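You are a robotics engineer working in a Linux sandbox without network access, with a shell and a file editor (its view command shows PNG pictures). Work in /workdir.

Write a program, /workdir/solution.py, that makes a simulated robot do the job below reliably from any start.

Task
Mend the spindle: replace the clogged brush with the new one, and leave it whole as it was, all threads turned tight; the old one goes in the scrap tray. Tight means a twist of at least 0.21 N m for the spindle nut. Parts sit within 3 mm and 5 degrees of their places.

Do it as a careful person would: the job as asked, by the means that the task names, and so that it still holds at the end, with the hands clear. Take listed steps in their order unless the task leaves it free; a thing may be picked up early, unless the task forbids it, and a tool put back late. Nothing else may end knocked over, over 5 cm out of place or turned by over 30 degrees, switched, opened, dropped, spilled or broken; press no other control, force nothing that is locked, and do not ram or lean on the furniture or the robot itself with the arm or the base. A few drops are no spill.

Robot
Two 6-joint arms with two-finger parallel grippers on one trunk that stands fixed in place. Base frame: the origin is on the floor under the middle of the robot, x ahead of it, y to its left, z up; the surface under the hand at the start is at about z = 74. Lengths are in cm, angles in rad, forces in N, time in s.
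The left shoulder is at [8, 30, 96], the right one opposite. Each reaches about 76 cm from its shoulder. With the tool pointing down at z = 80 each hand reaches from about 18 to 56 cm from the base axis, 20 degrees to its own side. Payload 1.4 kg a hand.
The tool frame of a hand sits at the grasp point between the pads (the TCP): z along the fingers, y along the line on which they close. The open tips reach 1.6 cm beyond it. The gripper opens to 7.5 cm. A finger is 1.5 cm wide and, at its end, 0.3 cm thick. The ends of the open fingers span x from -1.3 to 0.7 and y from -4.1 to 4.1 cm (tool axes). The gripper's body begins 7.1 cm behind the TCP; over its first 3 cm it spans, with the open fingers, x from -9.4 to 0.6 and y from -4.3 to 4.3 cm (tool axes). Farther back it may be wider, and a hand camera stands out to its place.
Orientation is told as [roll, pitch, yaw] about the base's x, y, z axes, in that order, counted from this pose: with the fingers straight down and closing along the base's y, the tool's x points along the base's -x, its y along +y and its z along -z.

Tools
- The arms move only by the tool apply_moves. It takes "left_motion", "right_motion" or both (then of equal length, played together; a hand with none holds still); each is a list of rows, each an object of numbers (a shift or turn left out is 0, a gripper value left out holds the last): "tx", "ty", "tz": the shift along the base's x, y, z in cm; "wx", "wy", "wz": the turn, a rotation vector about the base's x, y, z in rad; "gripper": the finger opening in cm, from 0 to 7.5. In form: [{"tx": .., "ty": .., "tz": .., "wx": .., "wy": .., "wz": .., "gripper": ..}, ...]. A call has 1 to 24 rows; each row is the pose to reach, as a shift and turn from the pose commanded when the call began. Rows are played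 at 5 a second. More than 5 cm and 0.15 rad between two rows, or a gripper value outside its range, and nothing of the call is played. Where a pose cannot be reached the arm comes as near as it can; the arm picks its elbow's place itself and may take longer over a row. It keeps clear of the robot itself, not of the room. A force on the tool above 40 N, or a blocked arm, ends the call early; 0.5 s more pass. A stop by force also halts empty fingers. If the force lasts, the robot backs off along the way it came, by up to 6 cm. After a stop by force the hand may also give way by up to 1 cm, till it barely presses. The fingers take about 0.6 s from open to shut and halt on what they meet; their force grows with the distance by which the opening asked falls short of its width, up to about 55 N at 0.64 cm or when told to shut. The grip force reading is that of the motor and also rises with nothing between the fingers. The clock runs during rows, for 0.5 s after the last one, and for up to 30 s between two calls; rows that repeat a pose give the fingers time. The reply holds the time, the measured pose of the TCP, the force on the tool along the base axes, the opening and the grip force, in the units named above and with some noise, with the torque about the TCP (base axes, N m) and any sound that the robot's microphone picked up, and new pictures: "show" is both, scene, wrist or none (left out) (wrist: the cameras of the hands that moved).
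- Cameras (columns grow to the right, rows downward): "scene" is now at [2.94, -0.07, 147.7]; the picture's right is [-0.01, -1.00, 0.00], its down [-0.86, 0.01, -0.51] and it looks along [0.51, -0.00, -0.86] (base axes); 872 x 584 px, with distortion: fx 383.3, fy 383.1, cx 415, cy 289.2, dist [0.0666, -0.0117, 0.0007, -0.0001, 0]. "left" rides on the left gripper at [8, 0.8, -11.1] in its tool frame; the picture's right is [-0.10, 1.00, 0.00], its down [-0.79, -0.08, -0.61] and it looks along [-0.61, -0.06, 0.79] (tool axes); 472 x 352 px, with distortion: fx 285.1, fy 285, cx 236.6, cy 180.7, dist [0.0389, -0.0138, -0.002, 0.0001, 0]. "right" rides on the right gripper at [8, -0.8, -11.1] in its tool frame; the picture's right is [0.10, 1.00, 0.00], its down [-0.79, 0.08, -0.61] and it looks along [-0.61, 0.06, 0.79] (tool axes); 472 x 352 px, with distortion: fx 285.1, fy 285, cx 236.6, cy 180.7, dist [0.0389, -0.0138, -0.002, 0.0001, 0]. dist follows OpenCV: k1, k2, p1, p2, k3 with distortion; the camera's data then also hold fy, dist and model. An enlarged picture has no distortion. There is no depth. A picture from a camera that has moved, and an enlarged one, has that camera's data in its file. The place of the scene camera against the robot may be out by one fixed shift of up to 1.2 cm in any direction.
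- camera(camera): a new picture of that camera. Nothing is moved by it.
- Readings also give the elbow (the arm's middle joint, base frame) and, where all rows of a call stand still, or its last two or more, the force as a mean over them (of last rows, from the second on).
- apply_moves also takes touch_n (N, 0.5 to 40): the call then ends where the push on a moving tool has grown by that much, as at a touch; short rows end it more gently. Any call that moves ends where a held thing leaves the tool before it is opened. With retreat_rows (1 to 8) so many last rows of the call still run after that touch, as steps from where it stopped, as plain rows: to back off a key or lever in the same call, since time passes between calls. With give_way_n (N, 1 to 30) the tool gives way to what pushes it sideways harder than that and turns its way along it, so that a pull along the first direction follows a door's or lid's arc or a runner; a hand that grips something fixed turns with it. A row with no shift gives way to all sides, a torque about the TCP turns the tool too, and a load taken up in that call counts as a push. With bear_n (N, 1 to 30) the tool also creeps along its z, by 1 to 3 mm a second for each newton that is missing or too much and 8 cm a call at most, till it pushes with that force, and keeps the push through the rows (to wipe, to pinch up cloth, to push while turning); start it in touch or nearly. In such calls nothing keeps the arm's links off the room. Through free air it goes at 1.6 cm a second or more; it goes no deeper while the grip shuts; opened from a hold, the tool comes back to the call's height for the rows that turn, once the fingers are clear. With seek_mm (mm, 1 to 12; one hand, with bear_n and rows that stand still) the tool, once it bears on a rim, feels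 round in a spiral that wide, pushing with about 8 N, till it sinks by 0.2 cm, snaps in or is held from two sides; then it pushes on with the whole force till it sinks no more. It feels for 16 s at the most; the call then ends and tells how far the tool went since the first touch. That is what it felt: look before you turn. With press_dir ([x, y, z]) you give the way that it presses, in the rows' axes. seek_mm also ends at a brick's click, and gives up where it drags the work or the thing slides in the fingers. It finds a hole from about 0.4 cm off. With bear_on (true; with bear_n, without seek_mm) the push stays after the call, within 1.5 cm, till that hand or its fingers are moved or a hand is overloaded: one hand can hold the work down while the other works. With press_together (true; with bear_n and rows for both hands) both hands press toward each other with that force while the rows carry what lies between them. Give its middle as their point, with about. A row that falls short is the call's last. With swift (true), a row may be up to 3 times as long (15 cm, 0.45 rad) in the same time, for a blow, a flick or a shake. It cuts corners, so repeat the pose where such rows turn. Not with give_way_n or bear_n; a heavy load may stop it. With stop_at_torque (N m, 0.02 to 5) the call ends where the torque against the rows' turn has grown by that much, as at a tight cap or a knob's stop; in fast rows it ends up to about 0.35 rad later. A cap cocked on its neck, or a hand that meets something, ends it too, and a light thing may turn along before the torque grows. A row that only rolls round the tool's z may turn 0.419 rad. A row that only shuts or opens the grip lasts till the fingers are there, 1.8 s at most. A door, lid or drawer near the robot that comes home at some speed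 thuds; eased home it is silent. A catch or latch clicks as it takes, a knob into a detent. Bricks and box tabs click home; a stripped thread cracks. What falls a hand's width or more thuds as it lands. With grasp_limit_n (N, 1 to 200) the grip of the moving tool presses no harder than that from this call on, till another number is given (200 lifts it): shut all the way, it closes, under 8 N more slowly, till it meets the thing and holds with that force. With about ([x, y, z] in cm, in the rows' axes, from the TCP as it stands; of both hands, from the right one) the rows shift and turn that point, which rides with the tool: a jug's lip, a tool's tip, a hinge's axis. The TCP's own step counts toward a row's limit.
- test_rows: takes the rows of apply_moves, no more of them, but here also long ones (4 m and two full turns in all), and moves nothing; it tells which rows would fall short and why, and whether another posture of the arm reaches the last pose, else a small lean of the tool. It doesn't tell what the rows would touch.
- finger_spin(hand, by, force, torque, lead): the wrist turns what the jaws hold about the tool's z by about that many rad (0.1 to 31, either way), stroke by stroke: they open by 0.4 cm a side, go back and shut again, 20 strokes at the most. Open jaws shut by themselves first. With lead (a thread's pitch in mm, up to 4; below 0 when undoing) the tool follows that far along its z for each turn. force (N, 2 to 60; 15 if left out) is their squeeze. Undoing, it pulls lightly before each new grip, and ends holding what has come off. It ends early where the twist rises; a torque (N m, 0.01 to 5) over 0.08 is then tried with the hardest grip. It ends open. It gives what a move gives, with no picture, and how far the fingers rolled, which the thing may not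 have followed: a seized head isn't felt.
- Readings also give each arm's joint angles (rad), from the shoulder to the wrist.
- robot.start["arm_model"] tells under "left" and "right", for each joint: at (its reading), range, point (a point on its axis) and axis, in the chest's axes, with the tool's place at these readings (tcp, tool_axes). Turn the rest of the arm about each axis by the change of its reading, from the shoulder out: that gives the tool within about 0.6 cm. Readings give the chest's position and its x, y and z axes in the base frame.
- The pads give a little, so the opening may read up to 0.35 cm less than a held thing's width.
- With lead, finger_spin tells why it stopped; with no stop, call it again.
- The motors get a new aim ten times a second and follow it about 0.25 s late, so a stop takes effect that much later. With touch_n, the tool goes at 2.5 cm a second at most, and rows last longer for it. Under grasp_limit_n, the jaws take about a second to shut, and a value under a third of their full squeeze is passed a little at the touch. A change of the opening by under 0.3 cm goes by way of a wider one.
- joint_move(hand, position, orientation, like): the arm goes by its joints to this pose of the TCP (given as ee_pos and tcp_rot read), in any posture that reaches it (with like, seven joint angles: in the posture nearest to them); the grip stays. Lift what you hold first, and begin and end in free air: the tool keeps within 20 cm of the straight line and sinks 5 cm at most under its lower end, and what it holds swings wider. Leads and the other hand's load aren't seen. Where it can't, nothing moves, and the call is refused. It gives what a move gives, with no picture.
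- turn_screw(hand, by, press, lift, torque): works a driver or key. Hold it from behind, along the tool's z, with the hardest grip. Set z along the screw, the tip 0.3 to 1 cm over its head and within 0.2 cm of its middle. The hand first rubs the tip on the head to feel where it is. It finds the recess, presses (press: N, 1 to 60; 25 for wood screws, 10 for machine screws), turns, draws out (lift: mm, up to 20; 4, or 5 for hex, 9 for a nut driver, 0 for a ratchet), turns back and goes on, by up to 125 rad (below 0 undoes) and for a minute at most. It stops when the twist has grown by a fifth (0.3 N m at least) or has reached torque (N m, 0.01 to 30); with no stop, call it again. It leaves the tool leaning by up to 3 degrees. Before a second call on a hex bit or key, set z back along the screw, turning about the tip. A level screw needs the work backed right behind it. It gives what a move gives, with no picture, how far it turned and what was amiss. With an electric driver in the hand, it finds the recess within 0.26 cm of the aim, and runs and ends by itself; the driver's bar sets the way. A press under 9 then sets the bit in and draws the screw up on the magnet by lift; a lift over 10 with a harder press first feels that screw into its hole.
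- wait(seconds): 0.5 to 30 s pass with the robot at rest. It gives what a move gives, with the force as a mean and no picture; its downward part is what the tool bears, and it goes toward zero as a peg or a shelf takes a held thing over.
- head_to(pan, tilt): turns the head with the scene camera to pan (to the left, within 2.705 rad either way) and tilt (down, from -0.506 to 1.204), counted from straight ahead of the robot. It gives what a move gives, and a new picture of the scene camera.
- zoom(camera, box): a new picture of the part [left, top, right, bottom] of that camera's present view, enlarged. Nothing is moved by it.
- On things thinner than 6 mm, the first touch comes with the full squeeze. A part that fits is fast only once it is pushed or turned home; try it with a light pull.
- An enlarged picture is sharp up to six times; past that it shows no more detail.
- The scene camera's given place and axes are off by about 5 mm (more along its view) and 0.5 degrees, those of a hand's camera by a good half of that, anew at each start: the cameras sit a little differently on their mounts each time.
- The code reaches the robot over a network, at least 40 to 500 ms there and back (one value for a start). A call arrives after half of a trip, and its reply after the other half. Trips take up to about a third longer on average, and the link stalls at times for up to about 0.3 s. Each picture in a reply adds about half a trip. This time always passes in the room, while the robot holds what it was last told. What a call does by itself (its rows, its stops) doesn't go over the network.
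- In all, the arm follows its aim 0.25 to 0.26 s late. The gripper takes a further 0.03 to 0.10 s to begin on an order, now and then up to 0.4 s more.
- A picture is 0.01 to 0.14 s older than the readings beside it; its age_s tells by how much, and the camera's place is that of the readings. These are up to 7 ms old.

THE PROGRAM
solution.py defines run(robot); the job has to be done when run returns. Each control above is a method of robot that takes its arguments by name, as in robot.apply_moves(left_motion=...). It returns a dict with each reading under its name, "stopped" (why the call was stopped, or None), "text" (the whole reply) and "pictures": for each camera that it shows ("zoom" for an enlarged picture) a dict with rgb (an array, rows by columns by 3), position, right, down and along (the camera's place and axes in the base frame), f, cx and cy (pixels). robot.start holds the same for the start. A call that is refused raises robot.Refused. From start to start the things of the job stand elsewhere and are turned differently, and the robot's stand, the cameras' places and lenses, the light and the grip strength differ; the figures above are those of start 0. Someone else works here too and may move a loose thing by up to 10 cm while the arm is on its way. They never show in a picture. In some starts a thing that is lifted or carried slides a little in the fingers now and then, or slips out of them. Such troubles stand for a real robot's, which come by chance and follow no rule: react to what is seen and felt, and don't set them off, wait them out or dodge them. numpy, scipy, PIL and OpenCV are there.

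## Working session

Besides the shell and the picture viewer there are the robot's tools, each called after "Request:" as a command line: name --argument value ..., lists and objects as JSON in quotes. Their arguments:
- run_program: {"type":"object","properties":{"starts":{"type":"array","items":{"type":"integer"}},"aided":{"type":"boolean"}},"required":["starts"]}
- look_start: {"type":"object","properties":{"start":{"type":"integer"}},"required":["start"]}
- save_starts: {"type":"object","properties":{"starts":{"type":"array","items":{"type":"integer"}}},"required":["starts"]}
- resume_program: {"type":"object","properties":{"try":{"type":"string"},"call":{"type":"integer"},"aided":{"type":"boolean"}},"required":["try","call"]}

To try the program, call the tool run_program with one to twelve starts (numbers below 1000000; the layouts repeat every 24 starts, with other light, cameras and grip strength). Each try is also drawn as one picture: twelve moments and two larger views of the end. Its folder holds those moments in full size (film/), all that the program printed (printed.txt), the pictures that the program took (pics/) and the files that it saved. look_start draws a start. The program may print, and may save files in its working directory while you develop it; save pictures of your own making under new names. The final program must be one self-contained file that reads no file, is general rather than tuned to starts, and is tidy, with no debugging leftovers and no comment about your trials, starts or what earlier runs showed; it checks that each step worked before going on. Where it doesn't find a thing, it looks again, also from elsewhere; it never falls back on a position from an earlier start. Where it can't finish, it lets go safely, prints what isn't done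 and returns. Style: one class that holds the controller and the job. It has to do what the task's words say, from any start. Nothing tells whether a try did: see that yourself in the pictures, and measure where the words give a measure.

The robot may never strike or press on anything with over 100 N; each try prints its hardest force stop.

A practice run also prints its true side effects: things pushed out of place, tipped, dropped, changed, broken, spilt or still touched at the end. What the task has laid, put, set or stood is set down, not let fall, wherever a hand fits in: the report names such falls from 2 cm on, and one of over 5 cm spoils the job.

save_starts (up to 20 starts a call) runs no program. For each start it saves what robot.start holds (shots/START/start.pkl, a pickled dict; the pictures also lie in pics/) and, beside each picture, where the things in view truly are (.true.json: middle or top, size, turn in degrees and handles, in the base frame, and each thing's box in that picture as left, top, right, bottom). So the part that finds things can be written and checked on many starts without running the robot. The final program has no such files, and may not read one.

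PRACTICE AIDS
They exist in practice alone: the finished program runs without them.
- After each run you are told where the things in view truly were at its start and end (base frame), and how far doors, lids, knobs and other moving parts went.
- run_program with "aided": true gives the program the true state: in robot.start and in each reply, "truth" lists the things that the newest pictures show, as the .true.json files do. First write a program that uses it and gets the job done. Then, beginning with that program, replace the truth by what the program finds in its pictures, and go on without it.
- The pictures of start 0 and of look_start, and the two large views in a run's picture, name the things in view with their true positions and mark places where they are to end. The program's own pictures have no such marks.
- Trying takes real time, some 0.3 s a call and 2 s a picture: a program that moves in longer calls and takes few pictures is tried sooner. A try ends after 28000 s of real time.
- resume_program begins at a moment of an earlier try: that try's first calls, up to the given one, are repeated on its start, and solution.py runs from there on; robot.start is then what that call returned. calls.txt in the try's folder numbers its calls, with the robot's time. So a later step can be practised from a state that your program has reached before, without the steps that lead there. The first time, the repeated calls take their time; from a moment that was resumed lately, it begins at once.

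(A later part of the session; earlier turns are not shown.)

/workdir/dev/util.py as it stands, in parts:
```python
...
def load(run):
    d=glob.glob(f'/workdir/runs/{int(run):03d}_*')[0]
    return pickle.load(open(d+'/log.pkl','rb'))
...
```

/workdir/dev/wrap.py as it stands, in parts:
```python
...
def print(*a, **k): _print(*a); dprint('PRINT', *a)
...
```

Request:
run_program --starts '[0,1,2,3,4,5,6,7,8,9,10,11]' --aided true

```text
start 0: the program ran to its end; ended at 260 s after 119 calls; force stops 0; side effects: none; picture: runs/014_start0/film.png
truly, at the start (base frame, cm): new brush middle [44.6, -22.9, 76.0], turned 61.0 degrees; clamp flange middle [44.3, -6.0, 87.7], turned -90.0 degrees; spindle nut middle [44.3, -6.0, 89.1], turned -90.0 degrees; clogged brush middle [44.3, -6.0, 85.2], turned -90.0 degrees; scrap top [42.8, 16.6, 74.4], turned -110.0 degrees; scrap tray middle [42.8, 16.6, 75.6], turned -110.0 degrees; brass thumb nut middle [38.5, 46.5, 74.8], turned -90.0 degrees; brass thumb nut middle [45.1, 46.5, 74.8], turned -90.0 degrees; finger pad middle [30.8, 48.4, 75.5], turned -90.0 degrees; leaflet middle [66.6, -0.6, 87.3], turned -93.0 degrees
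truly, at the end (base frame, cm): new brush middle [45.7, -17.4, 76.0], turned 61.0 degrees; clamp flange middle [33.4, -9.5, 74.5], turned -98.0 degrees; spindle nut middle [51.3, -17.3, 74.8], turned -49.0 degrees; clogged brush middle [43.2, 16.3, 76.4], turned -67.0 degrees; scrap top [42.8, 16.6, 74.4], turned -110.0 degrees; finger pad middle [30.8, 48.4, 75.5], turned -90.0 degrees; brass thumb nut middle [38.5, 46.5, 74.8], turned -90.0 degrees; gripper finger middle [30.8, 58.9, 78.0], turned -90.0 degrees; brass thumb nut middle [45.1, 46.5, 74.8], turned -90.0 degrees; leaflet middle [66.6, -0.6, 87.3], turned -93.0 degrees; scrap tray middle [42.8, 16.6, 75.6], turned -110.0 degrees; gripper finger middle [30.8, 77.1, 78.0], turned 90.0 degrees
CRASH Setback('the new brush is not where it was')   File "solution.py", line 875, in find_loose
    raise Setback(f"the {thing.name} is not where it was")

DEV real 286 s cpu 15 s calls 119

start 1: the program ran to its end; ended at 521 s after 243 calls; force stops 0; side effects: none; picture: runs/014_start1/film.png
truly, at the start (base frame, cm): new brush middle [33.4, -19.4, 76.0], turned -136.0 degrees; clamp flange middle [44.3, -1.0, 87.7], turned -90.0 degrees; spindle nut middle [44.3, -1.0, 89.1], turned -90.0 degrees; clogged brush middle [44.3, -1.0, 85.2], turned -90.0 degrees; scrap top [30.1, 15.2, 74.4], turned -117.0 degrees; scrap tray middle [30.1, 15.2, 75.6], turned -117.0 degrees; brass thumb nut middle [38.5, 51.5, 74.8], turned -90.0 degrees; brass thumb nut middle [45.1, 51.5, 74.8], turned -90.0 degrees; finger pad middle [30.8, 53.4, 75.5], turned -90.0 degrees; leaflet middle [65.3, 4.3, 87.3], turned -88.0 degrees
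truly, at the end (base frame, cm): new brush middle [44.3, -1.0, 85.2], turned -120.0 degrees; clamp flange middle [44.3, -1.0, 87.7], turned -95.0 degrees; spindle nut middle [44.3, -1.0, 89.1], turned -44.0 degrees; clogged brush middle [30.1, 15.1, 76.4], turned -88.0 degrees; scrap top [30.1, 15.2, 74.4], turned -117.0 degrees; finger pad middle [30.8, 53.4, 75.5], turned -90.0 degrees; brass thumb nut middle [38.5, 51.5, 74.8], turned -90.0 degrees; brass thumb nut middle [45.1, 51.5, 74.8], turned -90.0 degrees; gripper finger middle [30.8, 63.9, 78.0], turned -90.0 degrees; scrap tray middle [30.1, 15.2, 75.6], turned -117.0 degrees; gripper finger middle [30.8, 82.1, 78.0], turned 90.0 degrees
The nut took a twist of 0.53 N m.
DEV real 519 s cpu 24 s calls 243

start 2: the program ran to its end; ended at 487 s after 252 calls; force stops 0; side effects: none; picture: runs/014_start2/film.png
truly, at the start (base frame, cm): new brush middle [29.0, -0.9, 76.0], turned -81.0 degrees; clamp flange middle [49.3, 9.0, 87.7], turned -90.0 degrees; spindle nut middle [49.3, 9.0, 89.1], turned -90.0 degrees; clogged brush middle [49.3, 9.0, 85.2], turned -90.0 degrees; scrap top [47.3, 24.8, 74.4], turned -81.0 degrees; scrap tray middle [47.3, 24.8, 75.6], turned -81.0 degrees; leaflet middle [71.1, 13.1, 87.3], turned -83.0 degrees
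truly, at the end (base frame, cm): new brush middle [49.3, 9.0, 85.2], turned -54.0 degrees; clamp flange middle [49.3, 9.0, 87.7], turned -99.0 degrees; spindle nut middle [49.3, 9.0, 89.1], turned -13.0 degrees; clogged brush middle [47.3, 25.0, 76.4], turned -102.0 degrees; scrap top [47.3, 24.8, 74.4], turned -81.0 degrees; finger pad middle [35.8, 63.4, 75.5], turned -90.0 degrees; scrap tray middle [47.3, 24.8, 75.6], turned -81.0 degrees; brass thumb nut middle [50.1, 61.5, 74.8], turned -90.0 degrees; gripper finger middle [35.8, 73.9, 78.0], turned -90.0 degrees
The nut took a twist of 0.60 N m.
DEV real 512 s cpu 28 s calls 252

start 3: the program ran to its end; ended at 581 s after 239 calls; force stops 0; side effects: none; picture: runs/014_start3/film.png
truly, at the start (base frame, cm): new brush middle [47.4, -21.3, 76.0], turned 13.0 degrees; clamp flange middle [39.3, -11.0, 87.7], turned -90.0 degrees; spindle nut middle [39.3, -11.0, 89.1], turned -90.0 degrees; clogged brush middle [39.3, -11.0, 85.2], turned -90.0 degrees; scrap top [33.9, 11.5, 74.4], turned -117.0 degrees; brass thumb nut middle [40.1, 41.5, 74.8], turned -90.0 degrees; brass thumb nut middle [33.5, 41.5, 74.8], turned -90.0 degrees; finger pad middle [25.8, 43.4, 75.5], turned -90.0 degrees; scrap tray middle [33.9, 11.5, 75.6], turned -117.0 degrees; leaflet middle [65.0, -23.4, 87.3], turned -90.0 degrees; gripper finger middle [25.8, 53.9, 78.0], turned -90.0 degrees; leaflet middle [67.2, 63.0, 87.3], turned -90.0 degrees; gripper finger middle [25.8, 72.1, 78.0], turned 90.0 degrees
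truly, at the end (base frame, cm): new brush middle [39.3, -11.0, 85.2], turned 41.0 degrees; clamp flange middle [39.3, -11.0, 87.7], turned -90.0 degrees; spindle nut middle [39.3, -11.0, 89.1], turned -46.0 degrees; clogged brush middle [34.3, 11.6, 76.4], turned -94.0 degrees; scrap top [33.9, 11.5, 74.4], turned -117.0 degrees; finger pad middle [25.8, 43.4, 75.5], turned -90.0 degrees; brass thumb nut middle [33.5, 41.5, 74.8], turned -90.0 degrees; gripper finger middle [25.8, 53.9, 78.0], turned -90.0 degrees; brass thumb nut middle [40.1, 41.5, 74.8], turned -90.0 degrees; gripper finger middle [25.8, 72.1, 78.0], turned 90.0 degrees; scrap tray middle [33.9, 11.5, 75.6], turned -117.0 degrees
The nut took a twist of 0.49 N m.
DEV real 549 s cpu 24 s calls 239

start 4: the program ran to its end; ended at 508 s after 241 calls; force stops 0; side effects: none; picture: runs/014_start4/film.png
truly, at the start (base frame, cm): new brush middle [31.2, -15.0, 76.0], turned -98.0 degrees; clamp flange middle [44.3, -6.0, 87.7], turned -90.0 degrees; spindle nut middle [44.3, -6.0, 89.1], turned -90.0 degrees; clogged brush middle [44.3, -6.0, 85.2], turned -90.0 degrees; scrap top [35.0, 13.3, 74.4], turned -58.0 degrees; brass thumb nut middle [38.5, 46.5, 74.8], turned -90.0 degrees; brass thumb nut middle [45.1, 46.5, 74.8], turned -90.0 degrees; scrap tray middle [35.0, 13.3, 75.6], turned -58.0 degrees; finger pad middle [30.8, 48.4, 75.5], turned -90.0 degrees; leaflet middle [65.5, -2.0, 87.3], turned -100.0 degrees
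truly, at the end (base frame, cm): new brush middle [44.3, -6.0, 85.2], turned -98.0 degrees; clamp flange middle [44.3, -6.0, 87.7], turned -100.0 degrees; spindle nut middle [44.3, -6.0, 89.1], turned -41.0 degrees; clogged brush middle [35.1, 12.9, 76.4], turned -46.0 degrees; scrap top [35.0, 13.3, 74.4], turned -58.0 degrees; finger pad middle [30.8, 48.4, 75.5], turned -90.0 degrees; brass thumb nut middle [38.5, 46.5, 74.8], turned -90.0 degrees; gripper finger middle [30.8, 58.9, 78.0], turned -90.0 degrees; brass thumb nut middle [45.1, 46.5, 74.8], turned -90.0 degrees; scrap tray middle [35.0, 13.3, 75.6], turned -58.0 degrees; gripper finger middle [30.8, 77.1, 78.0], turned 90.0 degrees
The nut took a twist of 0.49 N m.
DEV real 506 s cpu 24 s calls 241

start 5: the program ran to its end; ended at 166 s after 79 calls; force stops 0; side effects: none; picture: runs/014_start5/film.png
truly, at the start (base frame, cm): new brush middle [41.3, -11.2, 76.0], turned -173.0 degrees; clamp flange middle [44.3, -1.0, 87.7], turned -90.0 degrees; spindle nut middle [44.3, -1.0, 89.1], turned -90.0 degrees; clogged brush middle [44.3, -1.0, 85.2], turned -90.0 degrees; scrap top [37.9, 14.2, 74.4], turned -88.0 degrees; scrap tray middle [37.9, 14.2, 75.6], turned -88.0 degrees; brass thumb nut middle [38.5, 51.5, 74.8], turned -90.0 degrees; brass thumb nut middle [45.1, 51.5, 74.8], turned -90.0 degrees; leaflet middle [65.3, -1.5, 87.3], turned -108.0 degrees; gripper finger middle [30.8, 63.9, 78.0], turned -90.0 degrees
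truly, at the end (base frame, cm): new brush middle [41.3, -11.2, 76.0], turned -173.0 degrees; clamp flange middle [44.3, -1.0, 87.7], turned -97.0 degrees; spindle nut middle [45.9, 9.9, 74.8], turned -100.0 degrees; clogged brush middle [44.3, -1.0, 85.2], turned -90.0 degrees; scrap top [37.3, 14.8, 74.4], turned -88.0 degrees; scrap tray middle [37.3, 14.8, 75.6], turned -88.0 degrees; leaflet middle [65.3, -1.5, 87.3], turned -108.0 degrees
CRASH Setback('the hand was stopped on its way (stopped in row 9 (left hand): the held thing left the tool; the commanded pose is now the measured one)')   File "solution.py", line 774, in travel
    raise Setback(f"the hand was stopped on its way ({stopped})")

DEV real 192 s cpu 6 s calls 79

start 6: the program ran to its end; ended at 233 s after 111 calls; force stops 0; side effects: none; picture: runs/014_start6/film.png
truly, at the start (base frame, cm): new brush middle [39.4, -11.8, 76.0], turned -140.0 degrees; clamp flange middle [39.3, 4.0, 87.7], turned -90.0 degrees; spindle nut middle [39.3, 4.0, 89.1], turned -90.0 degrees; clogged brush middle [39.3, 4.0, 85.2], turned -90.0 degrees; scrap top [38.3, 20.2, 74.4], turned -71.0 degrees; scrap tray middle [38.3, 20.2, 75.6], turned -71.0 degrees; brass thumb nut middle [40.1, 56.5, 74.8], turned -90.0 degrees; leaflet middle [62.9, 6.0, 87.3], turned -104.0 degrees; gripper finger middle [25.8, 68.9, 78.0], turned -90.0 degrees
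truly, at the end (base frame, cm): new brush middle [40.5, -17.9, 76.0], turned -140.0 degrees; clamp flange middle [31.3, -8.3, 74.5], turned -109.0 degrees; scrap top [38.4, 20.2, 74.4], turned -71.0 degrees; leaflet middle [62.9, 6.0, 87.3], turned -104.0 degrees; scrap tray middle [38.4, 20.2, 75.6], turned -71.0 degrees
CRASH Setback('the new brush is not where it was')   File "solution.py", line 875, in find_loose
    raise Setback(f"the {thing.name} is not where it was")

DEV real 273 s cpu 11 s calls 111

start 7: the program ran to its end; ended at 305 s after 152 calls; force stops 0; side effects: none; picture: runs/014_start7/film.png
truly, at the start (base frame, cm): new brush middle [42.4, -16.3, 76.0], turned -101.0 degrees; clamp flange middle [39.3, 4.0, 87.7], turned -90.0 degrees; spindle nut middle [39.3, 4.0, 89.1], turned -90.0 degrees; clogged brush middle [39.3, 4.0, 85.2], turned -90.0 degrees; scrap top [24.5, 19.7, 74.4], turned -64.0 degrees; scrap tray middle [24.5, 19.7, 75.6], turned -64.0 degrees; leaflet middle [57.6, 14.0, 87.3], turned -83.0 degrees; gripper finger middle [25.8, 68.9, 78.0], turned -90.0 degrees
truly, at the end (base frame, cm): new brush middle [39.3, 4.0, 85.2], turned -76.0 degrees; clamp flange middle [39.3, 4.0, 87.7], turned -90.0 degrees; spindle nut middle [36.7, 24.8, 74.8], turned 2.0 degrees; clogged brush middle [24.7, 19.8, 76.4], turned -120.0 degrees; scrap top [24.5, 19.7, 74.4], turned -64.0 degrees; scrap tray middle [24.5, 19.7, 75.6], turned -64.0 degrees; leaflet middle [57.6, 14.0, 87.3], turned -83.0 degrees; finger pad middle [25.8, 58.4, 75.5], turned -90.0 degrees
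CRASH Setback('the spindle nut is not where it was')   File "solution.py", line 875, in find_loose
    raise Setback(f"the {thing.name} is not where it was")

DEV real 346 s cpu 19 s calls 152

start 8: the program ran to its end; ended at 258 s after 107 calls; force stops 0; side effects: bh worn is still touched; picture: runs/014_start8/film.png
truly, at the start (base frame, cm): new brush middle [41.7, -16.6, 76.0], turned 64.0 degrees; clamp flange middle [44.3, -6.0, 87.7], turned -90.0 degrees; spindle nut middle [44.3, -6.0, 89.1], turned -90.0 degrees; clogged brush middle [44.3, -6.0, 85.2], turned -90.0 degrees; scrap top [32.6, 8.2, 74.4], turned -127.0 degrees; brass thumb nut middle [38.5, 46.5, 74.8], turned -90.0 degrees; brass thumb nut middle [45.1, 46.5, 74.8], turned -90.0 degrees; finger pad middle [30.8, 48.4, 75.5], turned -90.0 degrees; scrap tray middle [32.6, 8.2, 75.6], turned -127.0 degrees; gripper finger middle [30.8, 58.9, 78.0], turned -90.0 degrees; leaflet middle [68.6, -10.2, 87.3], turned -84.0 degrees
truly, at the end (base frame, cm): new brush middle [41.7, -16.6, 76.0], turned 64.0 degrees; clamp flange middle [48.4, 6.0, 74.5], turned -92.0 degrees; clogged brush middle [32.5, 8.3, 76.4], turned -68.0 degrees; scrap top [32.6, 8.2, 74.4], turned -127.0 degrees; scrap tray middle [32.6, 8.2, 75.6], turned -127.0 degrees; finger pad middle [30.8, 48.4, 75.5], turned -90.0 degrees; brass thumb nut middle [38.5, 46.5, 74.8], turned -90.0 degrees; gripper finger middle [30.8, 58.9, 78.0], turned -90.0 degrees; brass thumb nut middle [45.1, 46.5, 74.8], turned -90.0 degrees; gripper finger middle [30.8, 77.1, 78.0], turned 90.0 degrees; leaflet middle [68.6, -10.2, 87.3], turned -84.0 degrees
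CRASH Setback('the clogged brush did not come down')   File "solution.py", line 1081, in set_down
    raise Setback(f"the {thing.name} did not come down")

DEV real 283 s cpu 11 s calls 107

start 9: the program ran to its end; ended at 517 s after 245 calls; force stops 0; side effects: none; picture: runs/014_start9/film.png
truly, at the start (base frame, cm): new brush middle [41.0, -9.8, 76.0], turned 13.0 degrees; clamp flange middle [49.3, 9.0, 87.7], turned -90.0 degrees; spindle nut middle [49.3, 9.0, 89.1], turned -90.0 degrees; clogged brush middle [49.3, 9.0, 85.2], turned -90.0 degrees; scrap top [37.0, 26.7, 74.4], turned -91.0 degrees; scrap tray middle [37.0, 26.7, 75.6], turned -91.0 degrees; leaflet middle [67.7, 13.8, 87.3], turned -94.0 degrees
truly, at the end (base frame, cm): new brush middle [49.3, 9.0, 85.2], turned 36.0 degrees; clamp flange middle [49.3, 9.0, 87.7], turned -97.0 degrees; spindle nut middle [49.3, 9.0, 89.1], turned -36.0 degrees; clogged brush middle [37.1, 26.7, 76.4], turned -74.0 degrees; scrap top [37.0, 26.7, 74.4], turned -91.0 degrees; scrap tray middle [37.0, 26.7, 75.6], turned -91.0 degrees; finger pad middle [35.8, 63.4, 75.5], turned -90.0 degrees; brass thumb nut middle [50.1, 61.5, 74.8], turned -90.0 degrees; gripper finger middle [35.8, 73.9, 78.0], turned -90.0 degrees
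The nut took a twist of 0.47 N m.
DEV real 521 s cpu 23 s calls 245

start 10: the program ran to its end; ended at 521 s after 244 calls; force stops 0; side effects: none; picture: runs/014_start10/film.png
truly, at the start (base frame, cm): new brush middle [51.8, 9.5, 76.0], turned 54.0 degrees; clamp flange middle [44.3, -1.0, 87.7], turned -90.0 degrees; spindle nut middle [44.3, -1.0, 89.1], turned -90.0 degrees; clogged brush middle [44.3, -1.0, 85.2], turned -90.0 degrees; scrap top [34.8, -16.1, 74.4], turned 136.0 degrees; scrap tray middle [34.8, -16.1, 75.6], turned 136.0 degrees; brass thumb nut middle [38.5, 51.5, 74.8], turned -90.0 degrees; brass thumb nut middle [45.1, 51.5, 74.8], turned -90.0 degrees; finger pad middle [30.8, 53.4, 75.5], turned -90.0 degrees; leaflet middle [70.0, 1.0, 87.3], turned -94.0 degrees
truly, at the end (base frame, cm): new brush middle [44.3, -1.0, 85.2], turned 11.0 degrees; clamp flange middle [44.3, -1.0, 87.7], turned -76.0 degrees; spindle nut middle [44.3, -1.0, 89.1], turned -44.0 degrees; clogged brush middle [34.9, -16.2, 76.4], turned -98.0 degrees; scrap top [34.8, -16.1, 74.4], turned 136.0 degrees; finger pad middle [30.8, 53.4, 75.5], turned -90.0 degrees; brass thumb nut middle [38.5, 51.5, 74.8], turned -90.0 degrees; brass thumb nut middle [45.1, 51.5, 74.8], turned -90.0 degrees; gripper finger middle [30.8, 63.9, 78.0], turned -90.0 degrees; scrap tray middle [34.8, -16.1, 75.6], turned 136.0 degrees; gripper finger middle [30.8, 82.1, 78.0], turned 90.0 degrees
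The nut took a twist of 0.47 N m.
DEV real 530 s cpu 24 s calls 244

start 11: the program ran to its end; ended at 583 s after 252 calls; force stops 0; side effects: none; picture: runs/014_start11/film.png
truly, at the start (base frame, cm): new brush middle [40.0, -19.4, 76.0], turned 162.0 degrees; clamp flange middle [39.3, 4.0, 87.7], turned -90.0 degrees; spindle nut middle [39.3, 4.0, 89.1], turned -90.0 degrees; clogged brush middle [39.3, 4.0, 85.2], turned -90.0 degrees; scrap top [37.4, 22.5, 74.4], turned -86.0 degrees; scrap tray middle [37.4, 22.5, 75.6], turned -86.0 degrees; brass thumb nut middle [40.1, 56.5, 74.8], turned -90.0 degrees; leaflet middle [61.1, -2.8, 87.3], turned -97.0 degrees; gripper finger middle [25.8, 68.9, 78.0], turned -90.0 degrees
truly, at the end (base frame, cm): new brush middle [39.3, 4.0, 85.2], turned -170.0 degrees; clamp flange middle [39.3, 4.0, 87.7], turned -90.0 degrees; spindle nut middle [39.3, 4.0, 89.1], turned -46.0 degrees; clogged brush middle [37.7, 22.6, 76.4], turned -94.0 degrees; scrap top [37.4, 22.5, 74.4], turned -86.0 degrees; finger pad middle [25.8, 58.4, 75.5], turned -90.0 degrees; brass thumb nut middle [33.5, 56.5, 74.8], turned -90.0 degrees; brass thumb nut middle [40.1, 56.5, 74.8], turned -90.0 degrees; scrap tray middle [37.4, 22.5, 75.6], turned -86.0 degrees; gripper finger middle [25.8, 68.9, 78.0], turned -90.0 degrees
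The nut took a twist of 0.48 N m.
DEV real 563 s cpu 26 s calls 252
```

```bash
cd /workdir && tail -32 runs/014_start5/dev.txt | cut -c1-260 | grep -v '^  File\|^    ' ; echo ------; tail -30 runs/014_start8/dev.txt | cut -c1-290| grep -v '^  File\|^    '
```

```text
<run_path>.Setback: the hand was stopped on its way (stopped in row 9 (left hand): the held thing left the tool; the commanded pose is now the measured one)
PRINT CRASH Setback('the hand was stopped on its way (stopped in row 9 (left hand): the held thing left the tool; the commanded pose is now the measured one)')   File "solution.py", line 774, in travel

PRINT DEV real 192 s cpu 6 s calls 79
------
   fit19 #105 find_tray sup 0.96 n 32 d [-0.52  0.47 -0.97] deg [ 0.04 -0.19  0.03] sd [0.42 0.56 0.03] [0.27 0.28 0.19]
  #106 glide ['.', '.'] ->  held [-11.8   14.82   0.42] lean [-0.15 -0.27] true [32.5, 8.3, 76.4] 1 t 256.0 tip [-11.83  14.73   2.31] rot [0.019, -0.23, 0.998] F [-0.8, 0.4, 2.5] T [-0.03, 0.03, 0.02] w 5.39 55.1
  #107 glide ['.'] ->  held [-11.8   14.83   0.37] lean [-0.15 -0.27] true [32.5, 8.3, 76.4] 1 t 258.1 tip [-11.83  14.74   2.26] rot [0.019, -0.23, 0.998] F [0.5, -1.1, 5.2] T [-0.13, 0.11, 0.01] w 5.39 55.2
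Traceback (most recent call last):
<run_path>.Setback: the clogged brush did not come down
PRINT CRASH Setback('the clogged brush did not come down')   File "solution.py", line 1081, in set_down

PRINT DEV real 283 s cpu 11 s calls 107
```

View /workdir/runs/014_start5/film.png

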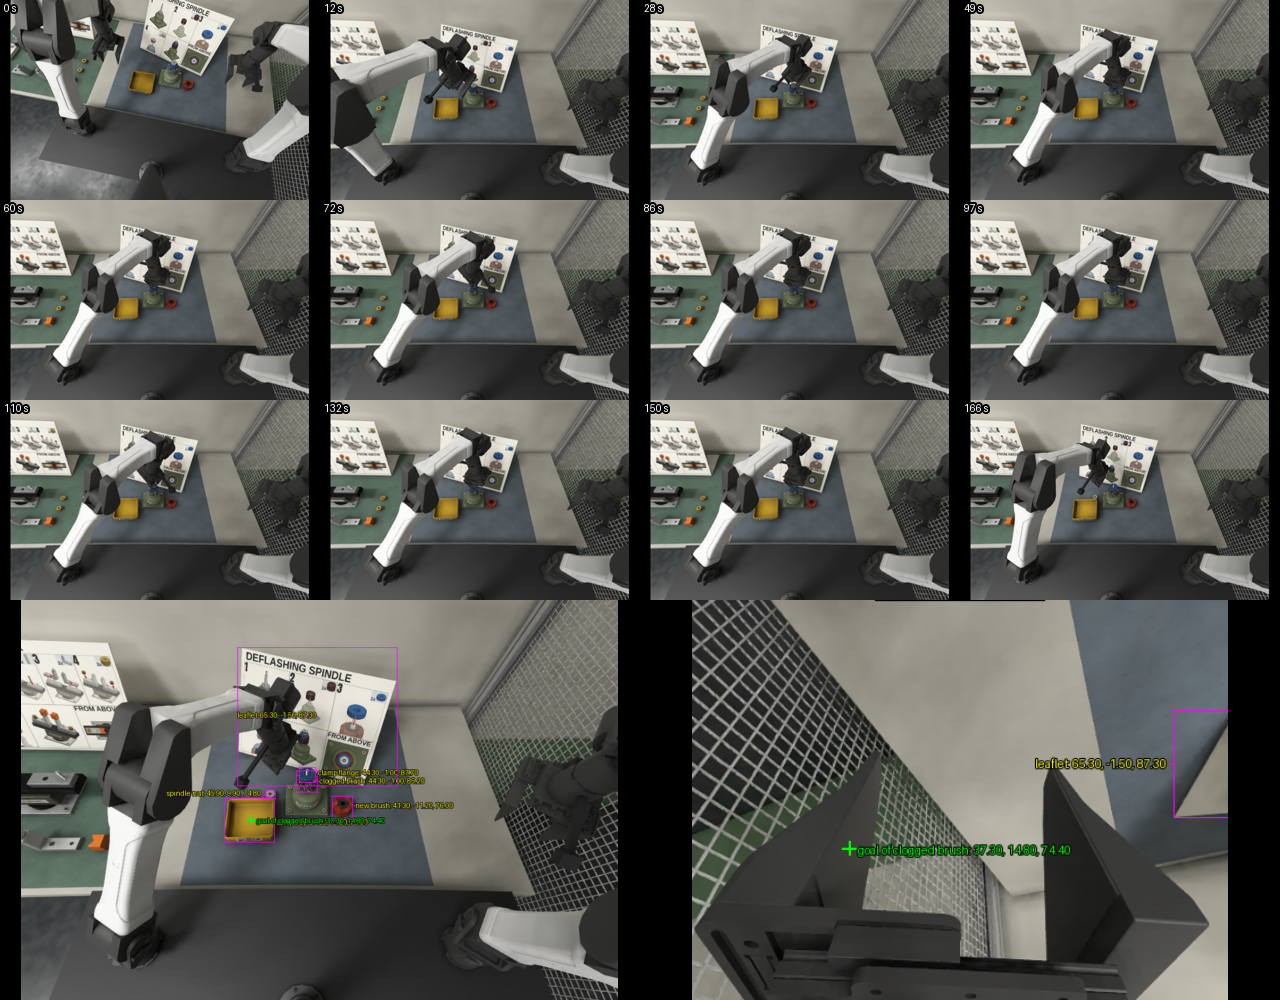

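```bash
cd /workdir && grep -v '^  File\|^    ' runs/014_start5/dev.txt | tail -16 | cut -c1-260; echo; for s in 0 1 2 3 4 5 6 7 8 9 10 11; do echo "== $s"; grep 'STOPPED' runs/014_start$s/dev.txt | cut -c1-200 | sed 's/#[0-9]* t=[0-9.]*//' | sort | uniq -c | sort -rn | head -5; done
```

```text
  #70 swing [np.float64(0.7185761078399007), np.float64(-2.073022277828882), '.', np.float64(0.2792526803190927), 0.33] ->  t 150.0 tip [ 0.02 -0.09 15.63] rot [0.075, -0.292, -2.113] F [-4.0, 1.4, -1.0] T [-0.02, -0.02, 0.01] w 4.18 0.1
  #71 shut_hand ['spindle nut', 30] ->  t 151.8 tip [-0.01 -0.14 15.35] rot [0.07, -0.293, -2.119] F [0.8, -1.5, 0.1] T [0.09, 0.09, 0.0] w 2.73 26.5
  #72 swing [np.float64(-2.073022277828882), np.float64(0.7195045253620451), '.', np.float64(0.2792526803190927), 0.28] ->  t 155.0 tip [-0.01 -0.01 15.45] rot [-0.061, -0.281, 0.71] F [-1.9, 3.6, -2.0] T [-0.03, 0.04, -0.02] w 2.73 25.7
  #74 swing [np.float64(0.7198106433192948), np.float64(-0.6767588762334185), '.', np.float64(0.2792526803190927), 0.33] ->  t 158.1 tip [-0.02 -0.1  15.07] rot [0.004, -0.338, -0.702] F [0.7, -1.0, -0.7] T [0.02, 0.0, 0.03] w 4.14 0.1
  #75 shut_hand ['spindle nut', 200] ->  t 159.5 tip [ 0.06 -0.04 15.08] rot [0.007, -0.344, -0.702] F [1.8, -2.2, 0.0] T [0.05, 0.0, 0.02] w 2.64 55.6
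  #76 nudge ['.'] ->  t 161.5 tip [ 0.02 -0.01 15.85] rot [0.007, -0.344, -0.702] F [0.6, -0.8, -0.7] T [-0.04, -0.05, 0.03] w 2.64 55.7
  #77 glide ['.'] ->  held [-0.06  0.04 17.3 ] lean [ 0.09 -0.07] true [44.2, -0.9, 92.1] 0 t 163.0 tip [-0.05  0.04 17.33] rot [0.007, -0.342, -0.704] F [-1.7, 0.8, -2.5] T [-0.03, 0.0, -0.02] w 2.64 56.2
   fit8 #78 inspect_grip sup 0.71 n 55 d [-0.07  0.07  0.06] deg [ 0.04 -0.25 -0.  ] sd [0.04 0.03 0.03] [0.32 0.32 1.  ]
  #78 inspect_grip [] ->  held [-0.14  0.11 17.36] lean [-0.16 -0.11] true [44.2, -0.9, 92.1] 0 t 163.0 tip [-0.05  0.04 17.33] rot [0.007, -0.342, -0.704] F [-1.7, 0.8, -2.5] T [-0.03, 0.0, -0.02] w 2.64 56.2
#78 t=163.0 set_down ['left', 'table', '.']
   #79 t=166.0 STOPPED=stopped in row 9 (left hand): the held thing left the tool; the commanded pose is now the measured one TEXT ['heard: thud', 'stopped in row 9 (left hand): the held thing left the tool; the commanded pose is now the measured one']
Traceback (most recent call last):
<run_path>.Setback: the hand was stopped on its way (stopped in row 9 (left hand): the held thing left the tool; the commanded pose is now the measured one)
PRINT CRASH Setback('the hand was stopped on its way (stopped in row 9 (left hand): the held thing left the tool; the commanded pose is now the measured one)')   File "solution.py", line 774, in travel

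PRINT DEV real 192 s cpu 6 s calls 79

== 0
== 1
      1     STOPPED=stopped in row 9 (right hand): the torque grew by the amount asked; the commanded pose is now the measured one TEXT ['stopped in row 9 (right hand): the torque grew by the amou
== 2
      1     STOPPED=stopped in row 7 (left hand): the torque grew by the amount asked; the commanded pose is now the measured one TEXT ['stopped in row 7 (left hand): the torque grew by the amount
      1     STOPPED=None TEXT ["left hand out of reach, approached as far as the arm can: row 1 (row 1: the arm can't take that pose from this posture; short by 0.0 cm and 0.052 rad)"]
== 3
      1     STOPPED=stopped in row 9 (right hand): the torque grew by the amount asked; the commanded pose is now the measured one TEXT ['stopped in row 9 (right hand): the torque grew by the amou
== 4
      1     STOPPED=stopped in row 9 (right hand): the torque grew by the amount asked; the commanded pose is now the measured one TEXT ['stopped in row 9 (right hand): the torque grew by the amou
== 5
      1     STOPPED=stopped in row 9 (left hand): the held thing left the tool; the commanded pose is now the measured one TEXT ['heard: thud', 'stopped in row 9 (left hand): the held thing left th
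== 6
== 7
== 8
== 9
      1     STOPPED=stopped in row 8 (left hand): the torque grew by the amount asked; the commanded pose is now the measured one TEXT ['stopped in row 8 (left hand): the torque grew by the amount
== 10
      1     STOPPED=stopped in row 8 (left hand): the torque grew by the amount asked; the commanded pose is now the measured one TEXT ['stopped in row 8 (left hand): the torque grew by the amount
== 11
      1     STOPPED=stopped in row 9 (left hand): the torque grew by the amount asked; the commanded pose is now the measured one TEXT ['stopped in row 9 (left hand): the torque grew by the amount
```

```bash
cd /workdir && grep -h ' fit[0-9]' runs/014_start*/dev.txt | awk '{print $3, $5}' | sort -k1,1 -k2,2n | awk '{a[$1]=a[$1]" "$2} END{for(k in a) print k, a[k]}' | cut -c1-420; grep find_tray runs/014_start*/dev.txt | cut -c6-170; grep find_loose runs/014_start*/dev.txt | cut -c6-150
```

```text
find_loose  0.02 0.05 0.13 0.70 0.72 0.72 0.72 0.72 0.73 0.74 0.76 0.76 0.77 0.77 0.78 0.78 0.79 0.79 0.80 0.80 0.80 0.81 0.81 0.82 0.82 0.83
survey  0.60 0.63 0.63 0.66 0.68 0.69 0.70 0.72 0.74 0.78 0.82 0.82
height_over_seat  0.57 0.58 0.58 0.61 0.62 0.64 0.64 0.66 0.67 0.68 0.68 0.68 0.69 0.69 0.69 0.69 0.70 0.70 0.70 0.70 0.70 0.70 0.71 0.71 0.71 0.71 0.72 0.72 0.73 0.73 0.73 0.74 0.74 0.75 0.75 0.75 0.75 0.75 0.75 0.75 0.76 0.76 0.76 0.76 0.76 0.77 0.77 0.77 0.77 0.77 0.78 0.78 0.78 0.78 0.79 0.79 0.79 0.79 0.79 0.80 0.80 0.80 0.80 0.80 0.80 0.80 0.80 0.81 0.81 0.81 0.81 0.81 0.82 0.82 0.82 0.82 0.82 0.83 0.83 0.83 0.
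find_tray  0.66 0.68 0.73 0.75 0.80 0.85 0.89 0.90 0.91 0.92 0.93 0.93 0.93 0.94 0.94 0.94 0.95 0.95 0.95 0.96 0.96 0.96
inspect_grip  0.52 0.56 0.56 0.58 0.61 0.63 0.64 0.64 0.64 0.64 0.65 0.65 0.65 0.65 0.65 0.66 0.66 0.66 0.66 0.67 0.67 0.67 0.67 0.67 0.67 0.67 0.68 0.68 0.68 0.68 0.69 0.69 0.69 0.69 0.69 0.70 0.70 0.70 0.70 0.70 0.70 0.70 0.70 0.70 0.71 0.71 0.71 0.71 0.71 0.71 0.72 0.72 0.72 0.72 0.72 0.72 0.73 0.73 0.73 0.74 0.74 0.74 0.74 0.74 0.74 0.74 0.74 0.74 0.75 0.75 0.75 0.75 0.75 0.75 0.75 0.75 0.75 0.76 0.76 0.76 0.76 0
learn_mount  0.81 0.84 0.88 0.89 0.89 0.89 0.89 0.89 0.89 0.90 0.91 0.91 0.92 0.92 0.93 0.93 0.93 0.93 0.93 0.93 0.94 0.94 0.94 0.95
sight_spindle  0.67 0.68 0.73 0.73 0.74 0.75 0.75 0.75 0.75 0.75 0.75 0.75 0.75 0.76 0.76 0.76 0.76 0.76 0.76 0.76 0.76 0.76 0.76 0.76 0.77 0.77 0.77 0.77 0.77 0.78 0.78 0.78 0.78 0.78 0.78 0.79 0.79 0.79 0.79 0.79 0.79 0.79 0.79 0.79 0.80 0.80 0.80 0.80 0.80 0.80 0.80 0.80 0.81 0.81 0.81 0.81 0.81 0.81 0.81 0.81 0.81 0.81 0.81 0.81 0.82 0.82 0.82 0.82 0.82 0.82 0.82 0.82 0.82 0.82 0.82 0.82 0.82 0.82 0.82 0.82 0.83 
014_start0/dev.txt:   fit21 #112 find_tray sup 0.93 n 33 d [-0.02 -0.12 -0.33] deg [0.07 0.15 0.56] sd [0.15 0.05 0.02] [0.29 0.24 0.21]
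014_start0/dev.txt:   fit22 #112 find_tray sup 0.91 n 29 d [-1.67  0.54  0.49] deg [-0.01  0.21  0.65] sd [0.14 0.05 0.02] [0.29 0.24 0.22]
014_start1/dev.txt:   fit18 #105 find_tray sup 0.95 n 33 d [-0.21  0.46  0.  ] deg [-0.13 -0.06 -0.04] sd [0.02 0.02 0.03] [0.23 0.29 0.19]
014_start1/dev.txt:   fit19 #105 find_tray sup 0.85 n 35 d [-0.29  0.21 -0.84] deg [0.23 0.05 0.09] sd [0.02 0.02 0.03] [0.27 0.29 0.22]
014_start10/dev.txt:   fit18 #105 find_tray sup 0.94 n 31 d [-0.18 -0.53 -0.89] deg [ 0.07 -0.17  0.74] sd [0.13 0.12 0.03] [0.28 0.28 0.21]
014_start10/dev.txt:   fit19 #105 find_tray sup 0.95 n 28 d [-0.22 -0.22  0.17] deg [-0.02  0.02  0.73] sd [0.5  0.49 0.03] [0.28 0.28 0.2 ]
014_start11/dev.txt:   fit18 #105 find_tray sup 0.75 n 34 d [ 0.21 -0.45  0.01] deg [ 0.02  0.01 -0.36] sd [0.02 0.02 0.05] [0.29 0.29 0.27]
014_start11/dev.txt:   fit19 #105 find_tray sup 0.92 n 31 d [-0.3  -0.24 -0.25] deg [-0.01  0.04 -0.26] sd [0.02 0.02 0.03] [0.27 0.28 0.26]
014_start2/dev.txt:   fit18 #109 find_tray sup 0.66 n 32 d [0.72 0.69 0.79] deg [ 0.12 -0.19 -0.44] sd [0.02 0.02 0.04] [0.28 0.27 0.33]
014_start2/dev.txt:   fit19 #109 find_tray sup 0.94 n 32 d [-0.05 -0.11 -0.32] deg [-0.11  0.1   0.32] sd [0.02 0.02 0.03] [0.27 0.28 0.26]
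014_start3/dev.txt:   fit18 #105 find_tray sup 0.90 n 32 d [-0.05  0.21 -0.11] deg [ 0.03 -0.01 -0.41] sd [0.02 0.02 0.03] [0.23 0.28 0.22]
014_start3/dev.txt:   fit19 #105 find_tray sup 0.80 n 33 d [ 0.19 -0.25 -1.19] deg [ 0.29  0.28 -0.51] sd [0.02 0.02 0.04] [0.27 0.28 0.25]
014_start4/dev.txt:   fit18 #105 find_tray sup 0.73 n 34 d [ 0.21  0.66 -0.85] deg [ 0.    0.13 -0.41] sd [0.02 0.02 0.05] [0.29 0.27 0.26]
014_start4/dev.txt:   fit19 #105 find_tray sup 0.93 n 34 d [-0.45  0.69  0.07] deg [ 0.07  0.02 -0.53] sd [0.01 0.02 0.03] [0.28 0.24 0.23]
014_start6/dev.txt:   fit18 #105 find_tray sup 0.68 n 34 d [ 0.08 -0.93 -0.88] deg [-0.04  0.07  0.08] sd [0.02 0.03 0.05] [0.28 0.29 0.25]
014_start6/dev.txt:   fit19 #105 find_tray sup 0.89 n 31 d [-0.18 -0.5  -0.84] deg [ 0.2  -0.09 -0.17] sd [0.02 0.02 0.03] [0.27 0.29 0.25]
014_start7/dev.txt:   fit18 #105 find_tray sup 0.93 n 34 d [-0.34 -0.21 -1.21] deg [ 0.11 -0.17 -0.55] sd [0.02 0.03 0.03] [0.27 0.27 0.2 ]
014_start7/dev.txt:   fit19 #105 find_tray sup 0.96 n 29 d [-0.12 -0.32 -0.07] deg [ 0.08  0.03 -0.56] sd [0.02 0.03 0.03] [0.27 0.29 0.2 ]
014_start8/dev.txt:   fit18 #105 find_tray sup 0.95 n 30 d [-0.4   0.3  -0.05] deg [ 0.01 -0.01 -0.03] sd [0.42 0.56 0.03] [0.27 0.28 0.19]
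014_start8/dev.txt:   fit19 #105 find_tray sup 0.96 n 32 d [-0.52  0.47 -0.97] deg [ 0.04 -0.19  0.03] sd [0.42 0.56 0.03] [0.27 0.28 0.19]
014_start9/dev.txt:   fit18 #105 find_tray sup 0.96 n 33 d [ 0.13  0.05 -0.12] deg [ 0.02  0.04 -1.16] sd [0.03 0.01 0.02] [0.3  0.25 0.19]
014_start9/dev.txt:   fit19 #105 find_tray sup 0.94 n 27 d [0.01 0.03 0.68] deg [-0.07  0.04 -1.14] sd [0.7  0.02 0.02] [0.3  0.26 0.21]
014_start0/dev.txt:   fit23 #119 find_loose sup 0.13 n 70 d [1.71 1.31 0.05] deg [-0.08  0.12  0.  ] sd [0.1  0.05 0.1 ] [0.48 0.45 0.5 ]
014_start0/dev.txt:    self.find_loose(arm, thing)
014_start0/dev.txt:  File "solution.py", line 875, in find_loose
014_start0/dev.txt:PRINT CRASH Setback('the new brush is not where it was')   File "solution.py", line 875, in find_loose
014_start1/dev.txt:   fit20 #111 find_loose sup 0.72 n 70 d [-0.31 -0.13  0.04] deg [-0.17 -0.18  0.  ] sd [0.05 0.03 0.04] [0.37 0.38 0.5 ]
014_start1/dev.txt:   fit27 #128 find_loose sup 0.72 n 127 d [-0.07 -0.09  0.13] deg [ 0.42 -0.11 -0.  ] sd [0.02 0.02 0.02] [0.21 0.22 0.5 ]
014_start1/dev.txt:   fit34 #145 find_loose sup 0.74 n 90 d [-0.11 -0.17 -0.05] deg [-0.17 -0.01 -0.  ] sd [0.02 0.01 0.03] [0.29 0.29 0.5 ]
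014_start10/dev.txt:   fit20 #111 find_loose sup 0.82 n 70 d [ 0.11  0.19 -0.13] deg [-0.    0.08  0.  ] sd [0.06 0.02 0.04] [0.36 0.34 0.5 ]
014_start10/dev.txt:   fit27 #130 find_loose sup 0.77 n 126 d [-0.08  0.07 -0.21] deg [0.36 0.15 0.  ] sd [0.02 0.01 0.02] [0.26 0.23 0.5 ]
014_start10/dev.txt:   fit34 #148 find_loose sup 0.76 n 90 d [-0.03  0.07 -0.06] deg [-0.12 -0.35  0.  ] sd [0.02 0.01 0.03] [0.31 0.3  0.5 ]
014_start11/dev.txt:   fit23 #118 find_loose sup 0.70 n 70 d [-0.24 -0.34 -0.05] deg [-0.33 -0.1  -0.  ] sd [0.05 0.03 0.04] [0.38 0.37 0.5 ]
014_start11/dev.txt:   fit30 #139 find_loose sup 0.72 n 126 d [-0.03 -0.11  0.21] deg [-0.51 -0.05  0.  ] sd [0.01 0.02 0.02] [0.23 0.26 0.5 ]
014_start11/dev.txt:   fit37 #158 find_loose sup 0.73 n 90 d [ 0.   -0.01  0.19] deg [-0.57 -0.32  0.  ] sd [0.02 0.02 0.03] [0.3  0.32 0.5 ]
014_start2/dev.txt:   fit20 #115 find_loose sup 0.79 n 70 d [-0.37 -0.14  0.08] deg [-0.11  0.12 -0.  ] sd [0.04 0.05 0.04] [0.34 0.34 0.5 ]
014_start2/dev.txt:   fit27 #132 find_loose sup 0.78 n 127 d [ 0.08 -0.06  0.04] deg [-0.14 -0.06 -0.  ] sd [0.01 0.01 0.02] [0.22 0.23 0.5 ]
014_start2/dev.txt:   fit34 #149 find_loose sup 0.80 n 90 d [ 0.18 -0.06  0.1 ] deg [-0.29 -0.19 -0.  ] sd [0.02 0.02 0.02] [0.28 0.28 0.5 ]
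014_start3/dev.txt:   fit20 #111 find_loose sup 0.80 n 70 d [-0.34 -0.38 -0.17] deg [-0.07  0.12  0.  ] sd [0.05 0.03 0.04] [0.38 0.36 0.5 ]
014_start3/dev.txt:   fit27 #129 find_loose sup 0.78 n 126 d [-0.1   0.11 -0.05] deg [0.22 0.02 0.  ] sd [0.01 0.01 0.02] [0.24 0.24 0.5 ]
014_start3/dev.txt:   fit34 #145 find_loose sup 0.80 n 90 d [ 0.21  0.05 -0.03] deg [ 0.01 -0.04 -0.  ] sd [0.02 0.01 0.03] [0.29 0.28 0.5 ]
014_start4/dev.txt:   fit20 #111 find_loose sup 0.81 n 70 d [-0.24 -0.01  0.04] deg [-0.05  0.2  -0.  ] sd [0.05 0.04 0.04] [0.36 0.36 0.5 ]
014_start4/dev.txt:   fit27 #130 find_loose sup 0.83 n 127 d [ 0.06 -0.05  0.09] deg [ 0.21 -0.18 -0.  ] sd [0.02 0.01 0.02] [0.21 0.2  0.5 ]
014_start4/dev.txt:   fit34 #147 find_loose sup 0.81 n 90 d [ 0.04 -0.14 -0.13] deg [-0.24 -0.15 -0.  ] sd [0.02 0.01 0.03] [0.29 0.28 0.5 ]
014_start6/dev.txt:   fit20 #111 find_loose sup 0.05 n 70 d [-0.84 -1.94  0.2 ] deg [-0.03  0.03  0.  ] sd [0.04 0.07 0.05] [0.39 0.39 0.5 ]
014_start6/dev.txt:    self.find_loose(arm, thing)
014_start6/dev.txt:  File "solution.py", line 875, in find_loose
014_start6/dev.txt:PRINT CRASH Setback('the new brush is not where it was')   File "solution.py", line 875, in find_loose
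014_start7/dev.txt:   fit23 #118 find_loose sup 0.72 n 70 d [-0.15 -0.03 -0.19] deg [-0.69  0.22 -0.  ] sd [0.05 0.03 0.05] [0.38 0.38 0.5 ]
014_start7/dev.txt:   fit30 #136 find_loose sup 0.77 n 127 d [-0.09 -0.    0.08] deg [-0.25 -0.27 -0.  ] sd [0.01 0.01 0.02] [0.24 0.25 0.5 ]
014_start7/dev.txt:   fit37 #152 find_loose sup 0.02 n 90 d [ 1.27 -2.34  0.1 ] deg [ 0.05 -0.01 -0.  ] sd [0.09 0.07 0.1 ] [0.49 0.49 0.5 ]
014_start7/dev.txt:    self.find_loose(arm, thing)
014_start7/dev.txt:  File "solution.py", line 875, in find_loose
014_start7/dev.txt:PRINT CRASH Setback('the spindle nut is not where it was')   File "solution.py", line 875, in find_loose
014_start9/dev.txt:   fit20 #111 find_loose sup 0.82 n 70 d [-0.2  -0.32  0.29] deg [-0.5  -0.07 -0.  ] sd [0.04 0.05 0.04] [0.34 0.35 0.5 ]
014_start9/dev.txt:   fit27 #131 find_loose sup 0.79 n 127 d [ 0.03 -0.1   0.18] deg [-0.31 -0.02  0.  ] sd [0.01 0.01 0.02] [0.23 0.23 0.5 ]
014_start9/dev.txt:   fit34 #149 find_loose sup 0.76 n 90 d [-0.29  0.41 -0.09] deg [ 0.14 -0.35 -0.  ] sd [0.02 0.01 0.03] [0.3 0.3 0.5]
```

```bash
cd /workdir && cat dev/util.py dev/fits.py dev/pics.py; python - <<'EOF'
import sys; sys.path.insert(0,'dev')
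import pickle
d=pickle.load(open('runs/014_start5/log.pkl','rb'))
t=d['log'][-1]['truth']
print(type(t), t.keys() if isinstance(t,dict) else '')
for x in (t['things'] if isinstance(t,dict) else t):
    if 'nut' in x['name'] or 'tray' in x['name']: print(x)
EOF
```

```text
import pickle,cv2,numpy as np,glob,sys
np.set_printoptions(precision=3,suppress=True,linewidth=200)
def load(run):
    d=glob.glob(f'/workdir/runs/{int(run):03d}_*')[0]
    return pickle.load(open(d+'/log.pkl','rb'))
def pics(log,cam=None):
    out=[]
    for i,e in enumerate(log):
        for c,p in e['pics'].items():
            name=e['kw'].get('camera',c)
            if cam is None or name==cam or (cam=='hand' and name!='scene'): out.append((i,e,p))
    return out
def montage(ims,cols,path,scale=1,labels=None):
    h=max(i.shape[0] for i in ims); w=max(i.shape[1] for i in ims)
    rows=(len(ims)+cols-1)//cols
    M=np.zeros((rows*h,cols*w,3),np.uint8)
    for k,i in enumerate(ims):
        i=np.ascontiguousarray(i).copy()
        cv2.putText(i,str(labels[k] if labels else k),(4,18),0,0.6,(255,255,0),2)
        M[k//cols*h:k//cols*h+i.shape[0],k%cols*w:k%cols*w+i.shape[1]]=i
    if scale!=1: M=cv2.resize(M,None,fx=scale,fy=scale,interpolation=cv2.INTER_AREA)
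    cv2.imwrite(path,M[:,:,::-1])
import json
def jpic(path):
    p=json.load(open(path.replace('.png','.json'))); p={k:(np.array(v) if isinstance(v,list) else v) for k,v in p.items()}
    p['rgb']=cv2.imread(path)[:,:,::-1].copy(); return p
def camR(p):
    M=np.array([p['right'],p['down'],p['along']]).T
    u,s,v=np.linalg.svd(M); return u@v
def ray(p,u,v): return camR(p)@np.array([(u-p['cx'])/p['f'],(v-p['cy'])/p['f'],1])
def onz(p,u,v,z):
    d=ray(p,u,v); return p['position']+d*(z-p['position'][2])/d[2]
def proj(p,X):
    c=(np.asarray(X)-p['position'])@camR(p); return c[...,:2]/c[...,2:]*p['f']+[p['cx'],p['cy']]
def rundir(run):
    r,_,st=str(run).partition(':')
    return sorted(glob.glob(f'/workdir/runs/{int(r):03d}_start'+(st or '*')))[0]
def load2(run,decode=True):
    D=pickle.load(open(rundir(run)+'/log.pkl','rb'))
    for e in D['log'] if decode else ():
        for p in e['pics'].values(): p['rgb']=cv2.imdecode(p['rgb'],1)
    return D
def overlay(D,k,raw=False):
    f=D['fits'][k]; p=list(D['log'][f['pic']]['pics'].values())[0]; im=p['rgb'].copy()
    if not raw:
        c=np.unpackbits(f['covered'])[:im.shape[0]*im.shape[1]].reshape(im.shape[:2])>0
        im[c]=im[c]//2+np.array([40,0,40],np.uint8)
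        for a,ww in zip(f['px'],f['w']): cv2.circle(im,tuple(np.round(a*8).astype(int)),8,(0,255,0) if ww>.3 else (255,0,255),-1,8,3)
    return cv2.resize(im,(472,351),interpolation=cv2.INTER_AREA)
# usage: fits.py run [first last | k,k,k] : overlays of fits -> view/a.png
from util import *
D=load2(sys.argv[1]); n=len(D['fits'])
a=[x for x in sys.argv[2:] if x!='raw']
ks=list(range(n))[:20] if not a else [int(k) for k in a[0].split(',')] if len(a)==1 else list(range(int(a[0]),min(n,int(a[1]))))
montage([overlay(D,k,'raw' in sys.argv) for k in ks],min(4,len(ks)),'/workdir/view/a.png',labels=['%d %s %.2f'%(k,D['fits'][k]['who'][:9],D['fits'][k]['res']['support']) for k in ks])
# usage: pics.py run firstcall lastcall : raw pictures -> view/a.png
from util import *
D=load2(sys.argv[1]); P=[(e['n'],p) for e in D['log'] for p in e['pics'].values() if int(sys.argv[2])<=e['n']<=int(sys.argv[3])][:20]
montage([cv2.resize(p['rgb'],(472,351),interpolation=cv2.INTER_AREA) for n,p in P],min(4,len(P)),'/workdir/view/a.png',labels=['#%d'%n for n,p in P])
<class 'list'> 
{'name': 'spindle nut', 'centre': [45.9, 9.9, 74.8], 'size': [2.8, 2.8, 1.6], 'yaw': -100.0, 'tilt': 0, 'foot_top_z': [74.0, 75.6]}
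{'name': 'scrap tray', 'centre': [37.3, 14.8, 75.6], 'size': [13.0, 12.0, 3.2], 'yaw': -88.0, 'tilt': 0, 'foot_top_z': [74.0, 77.2]}
```

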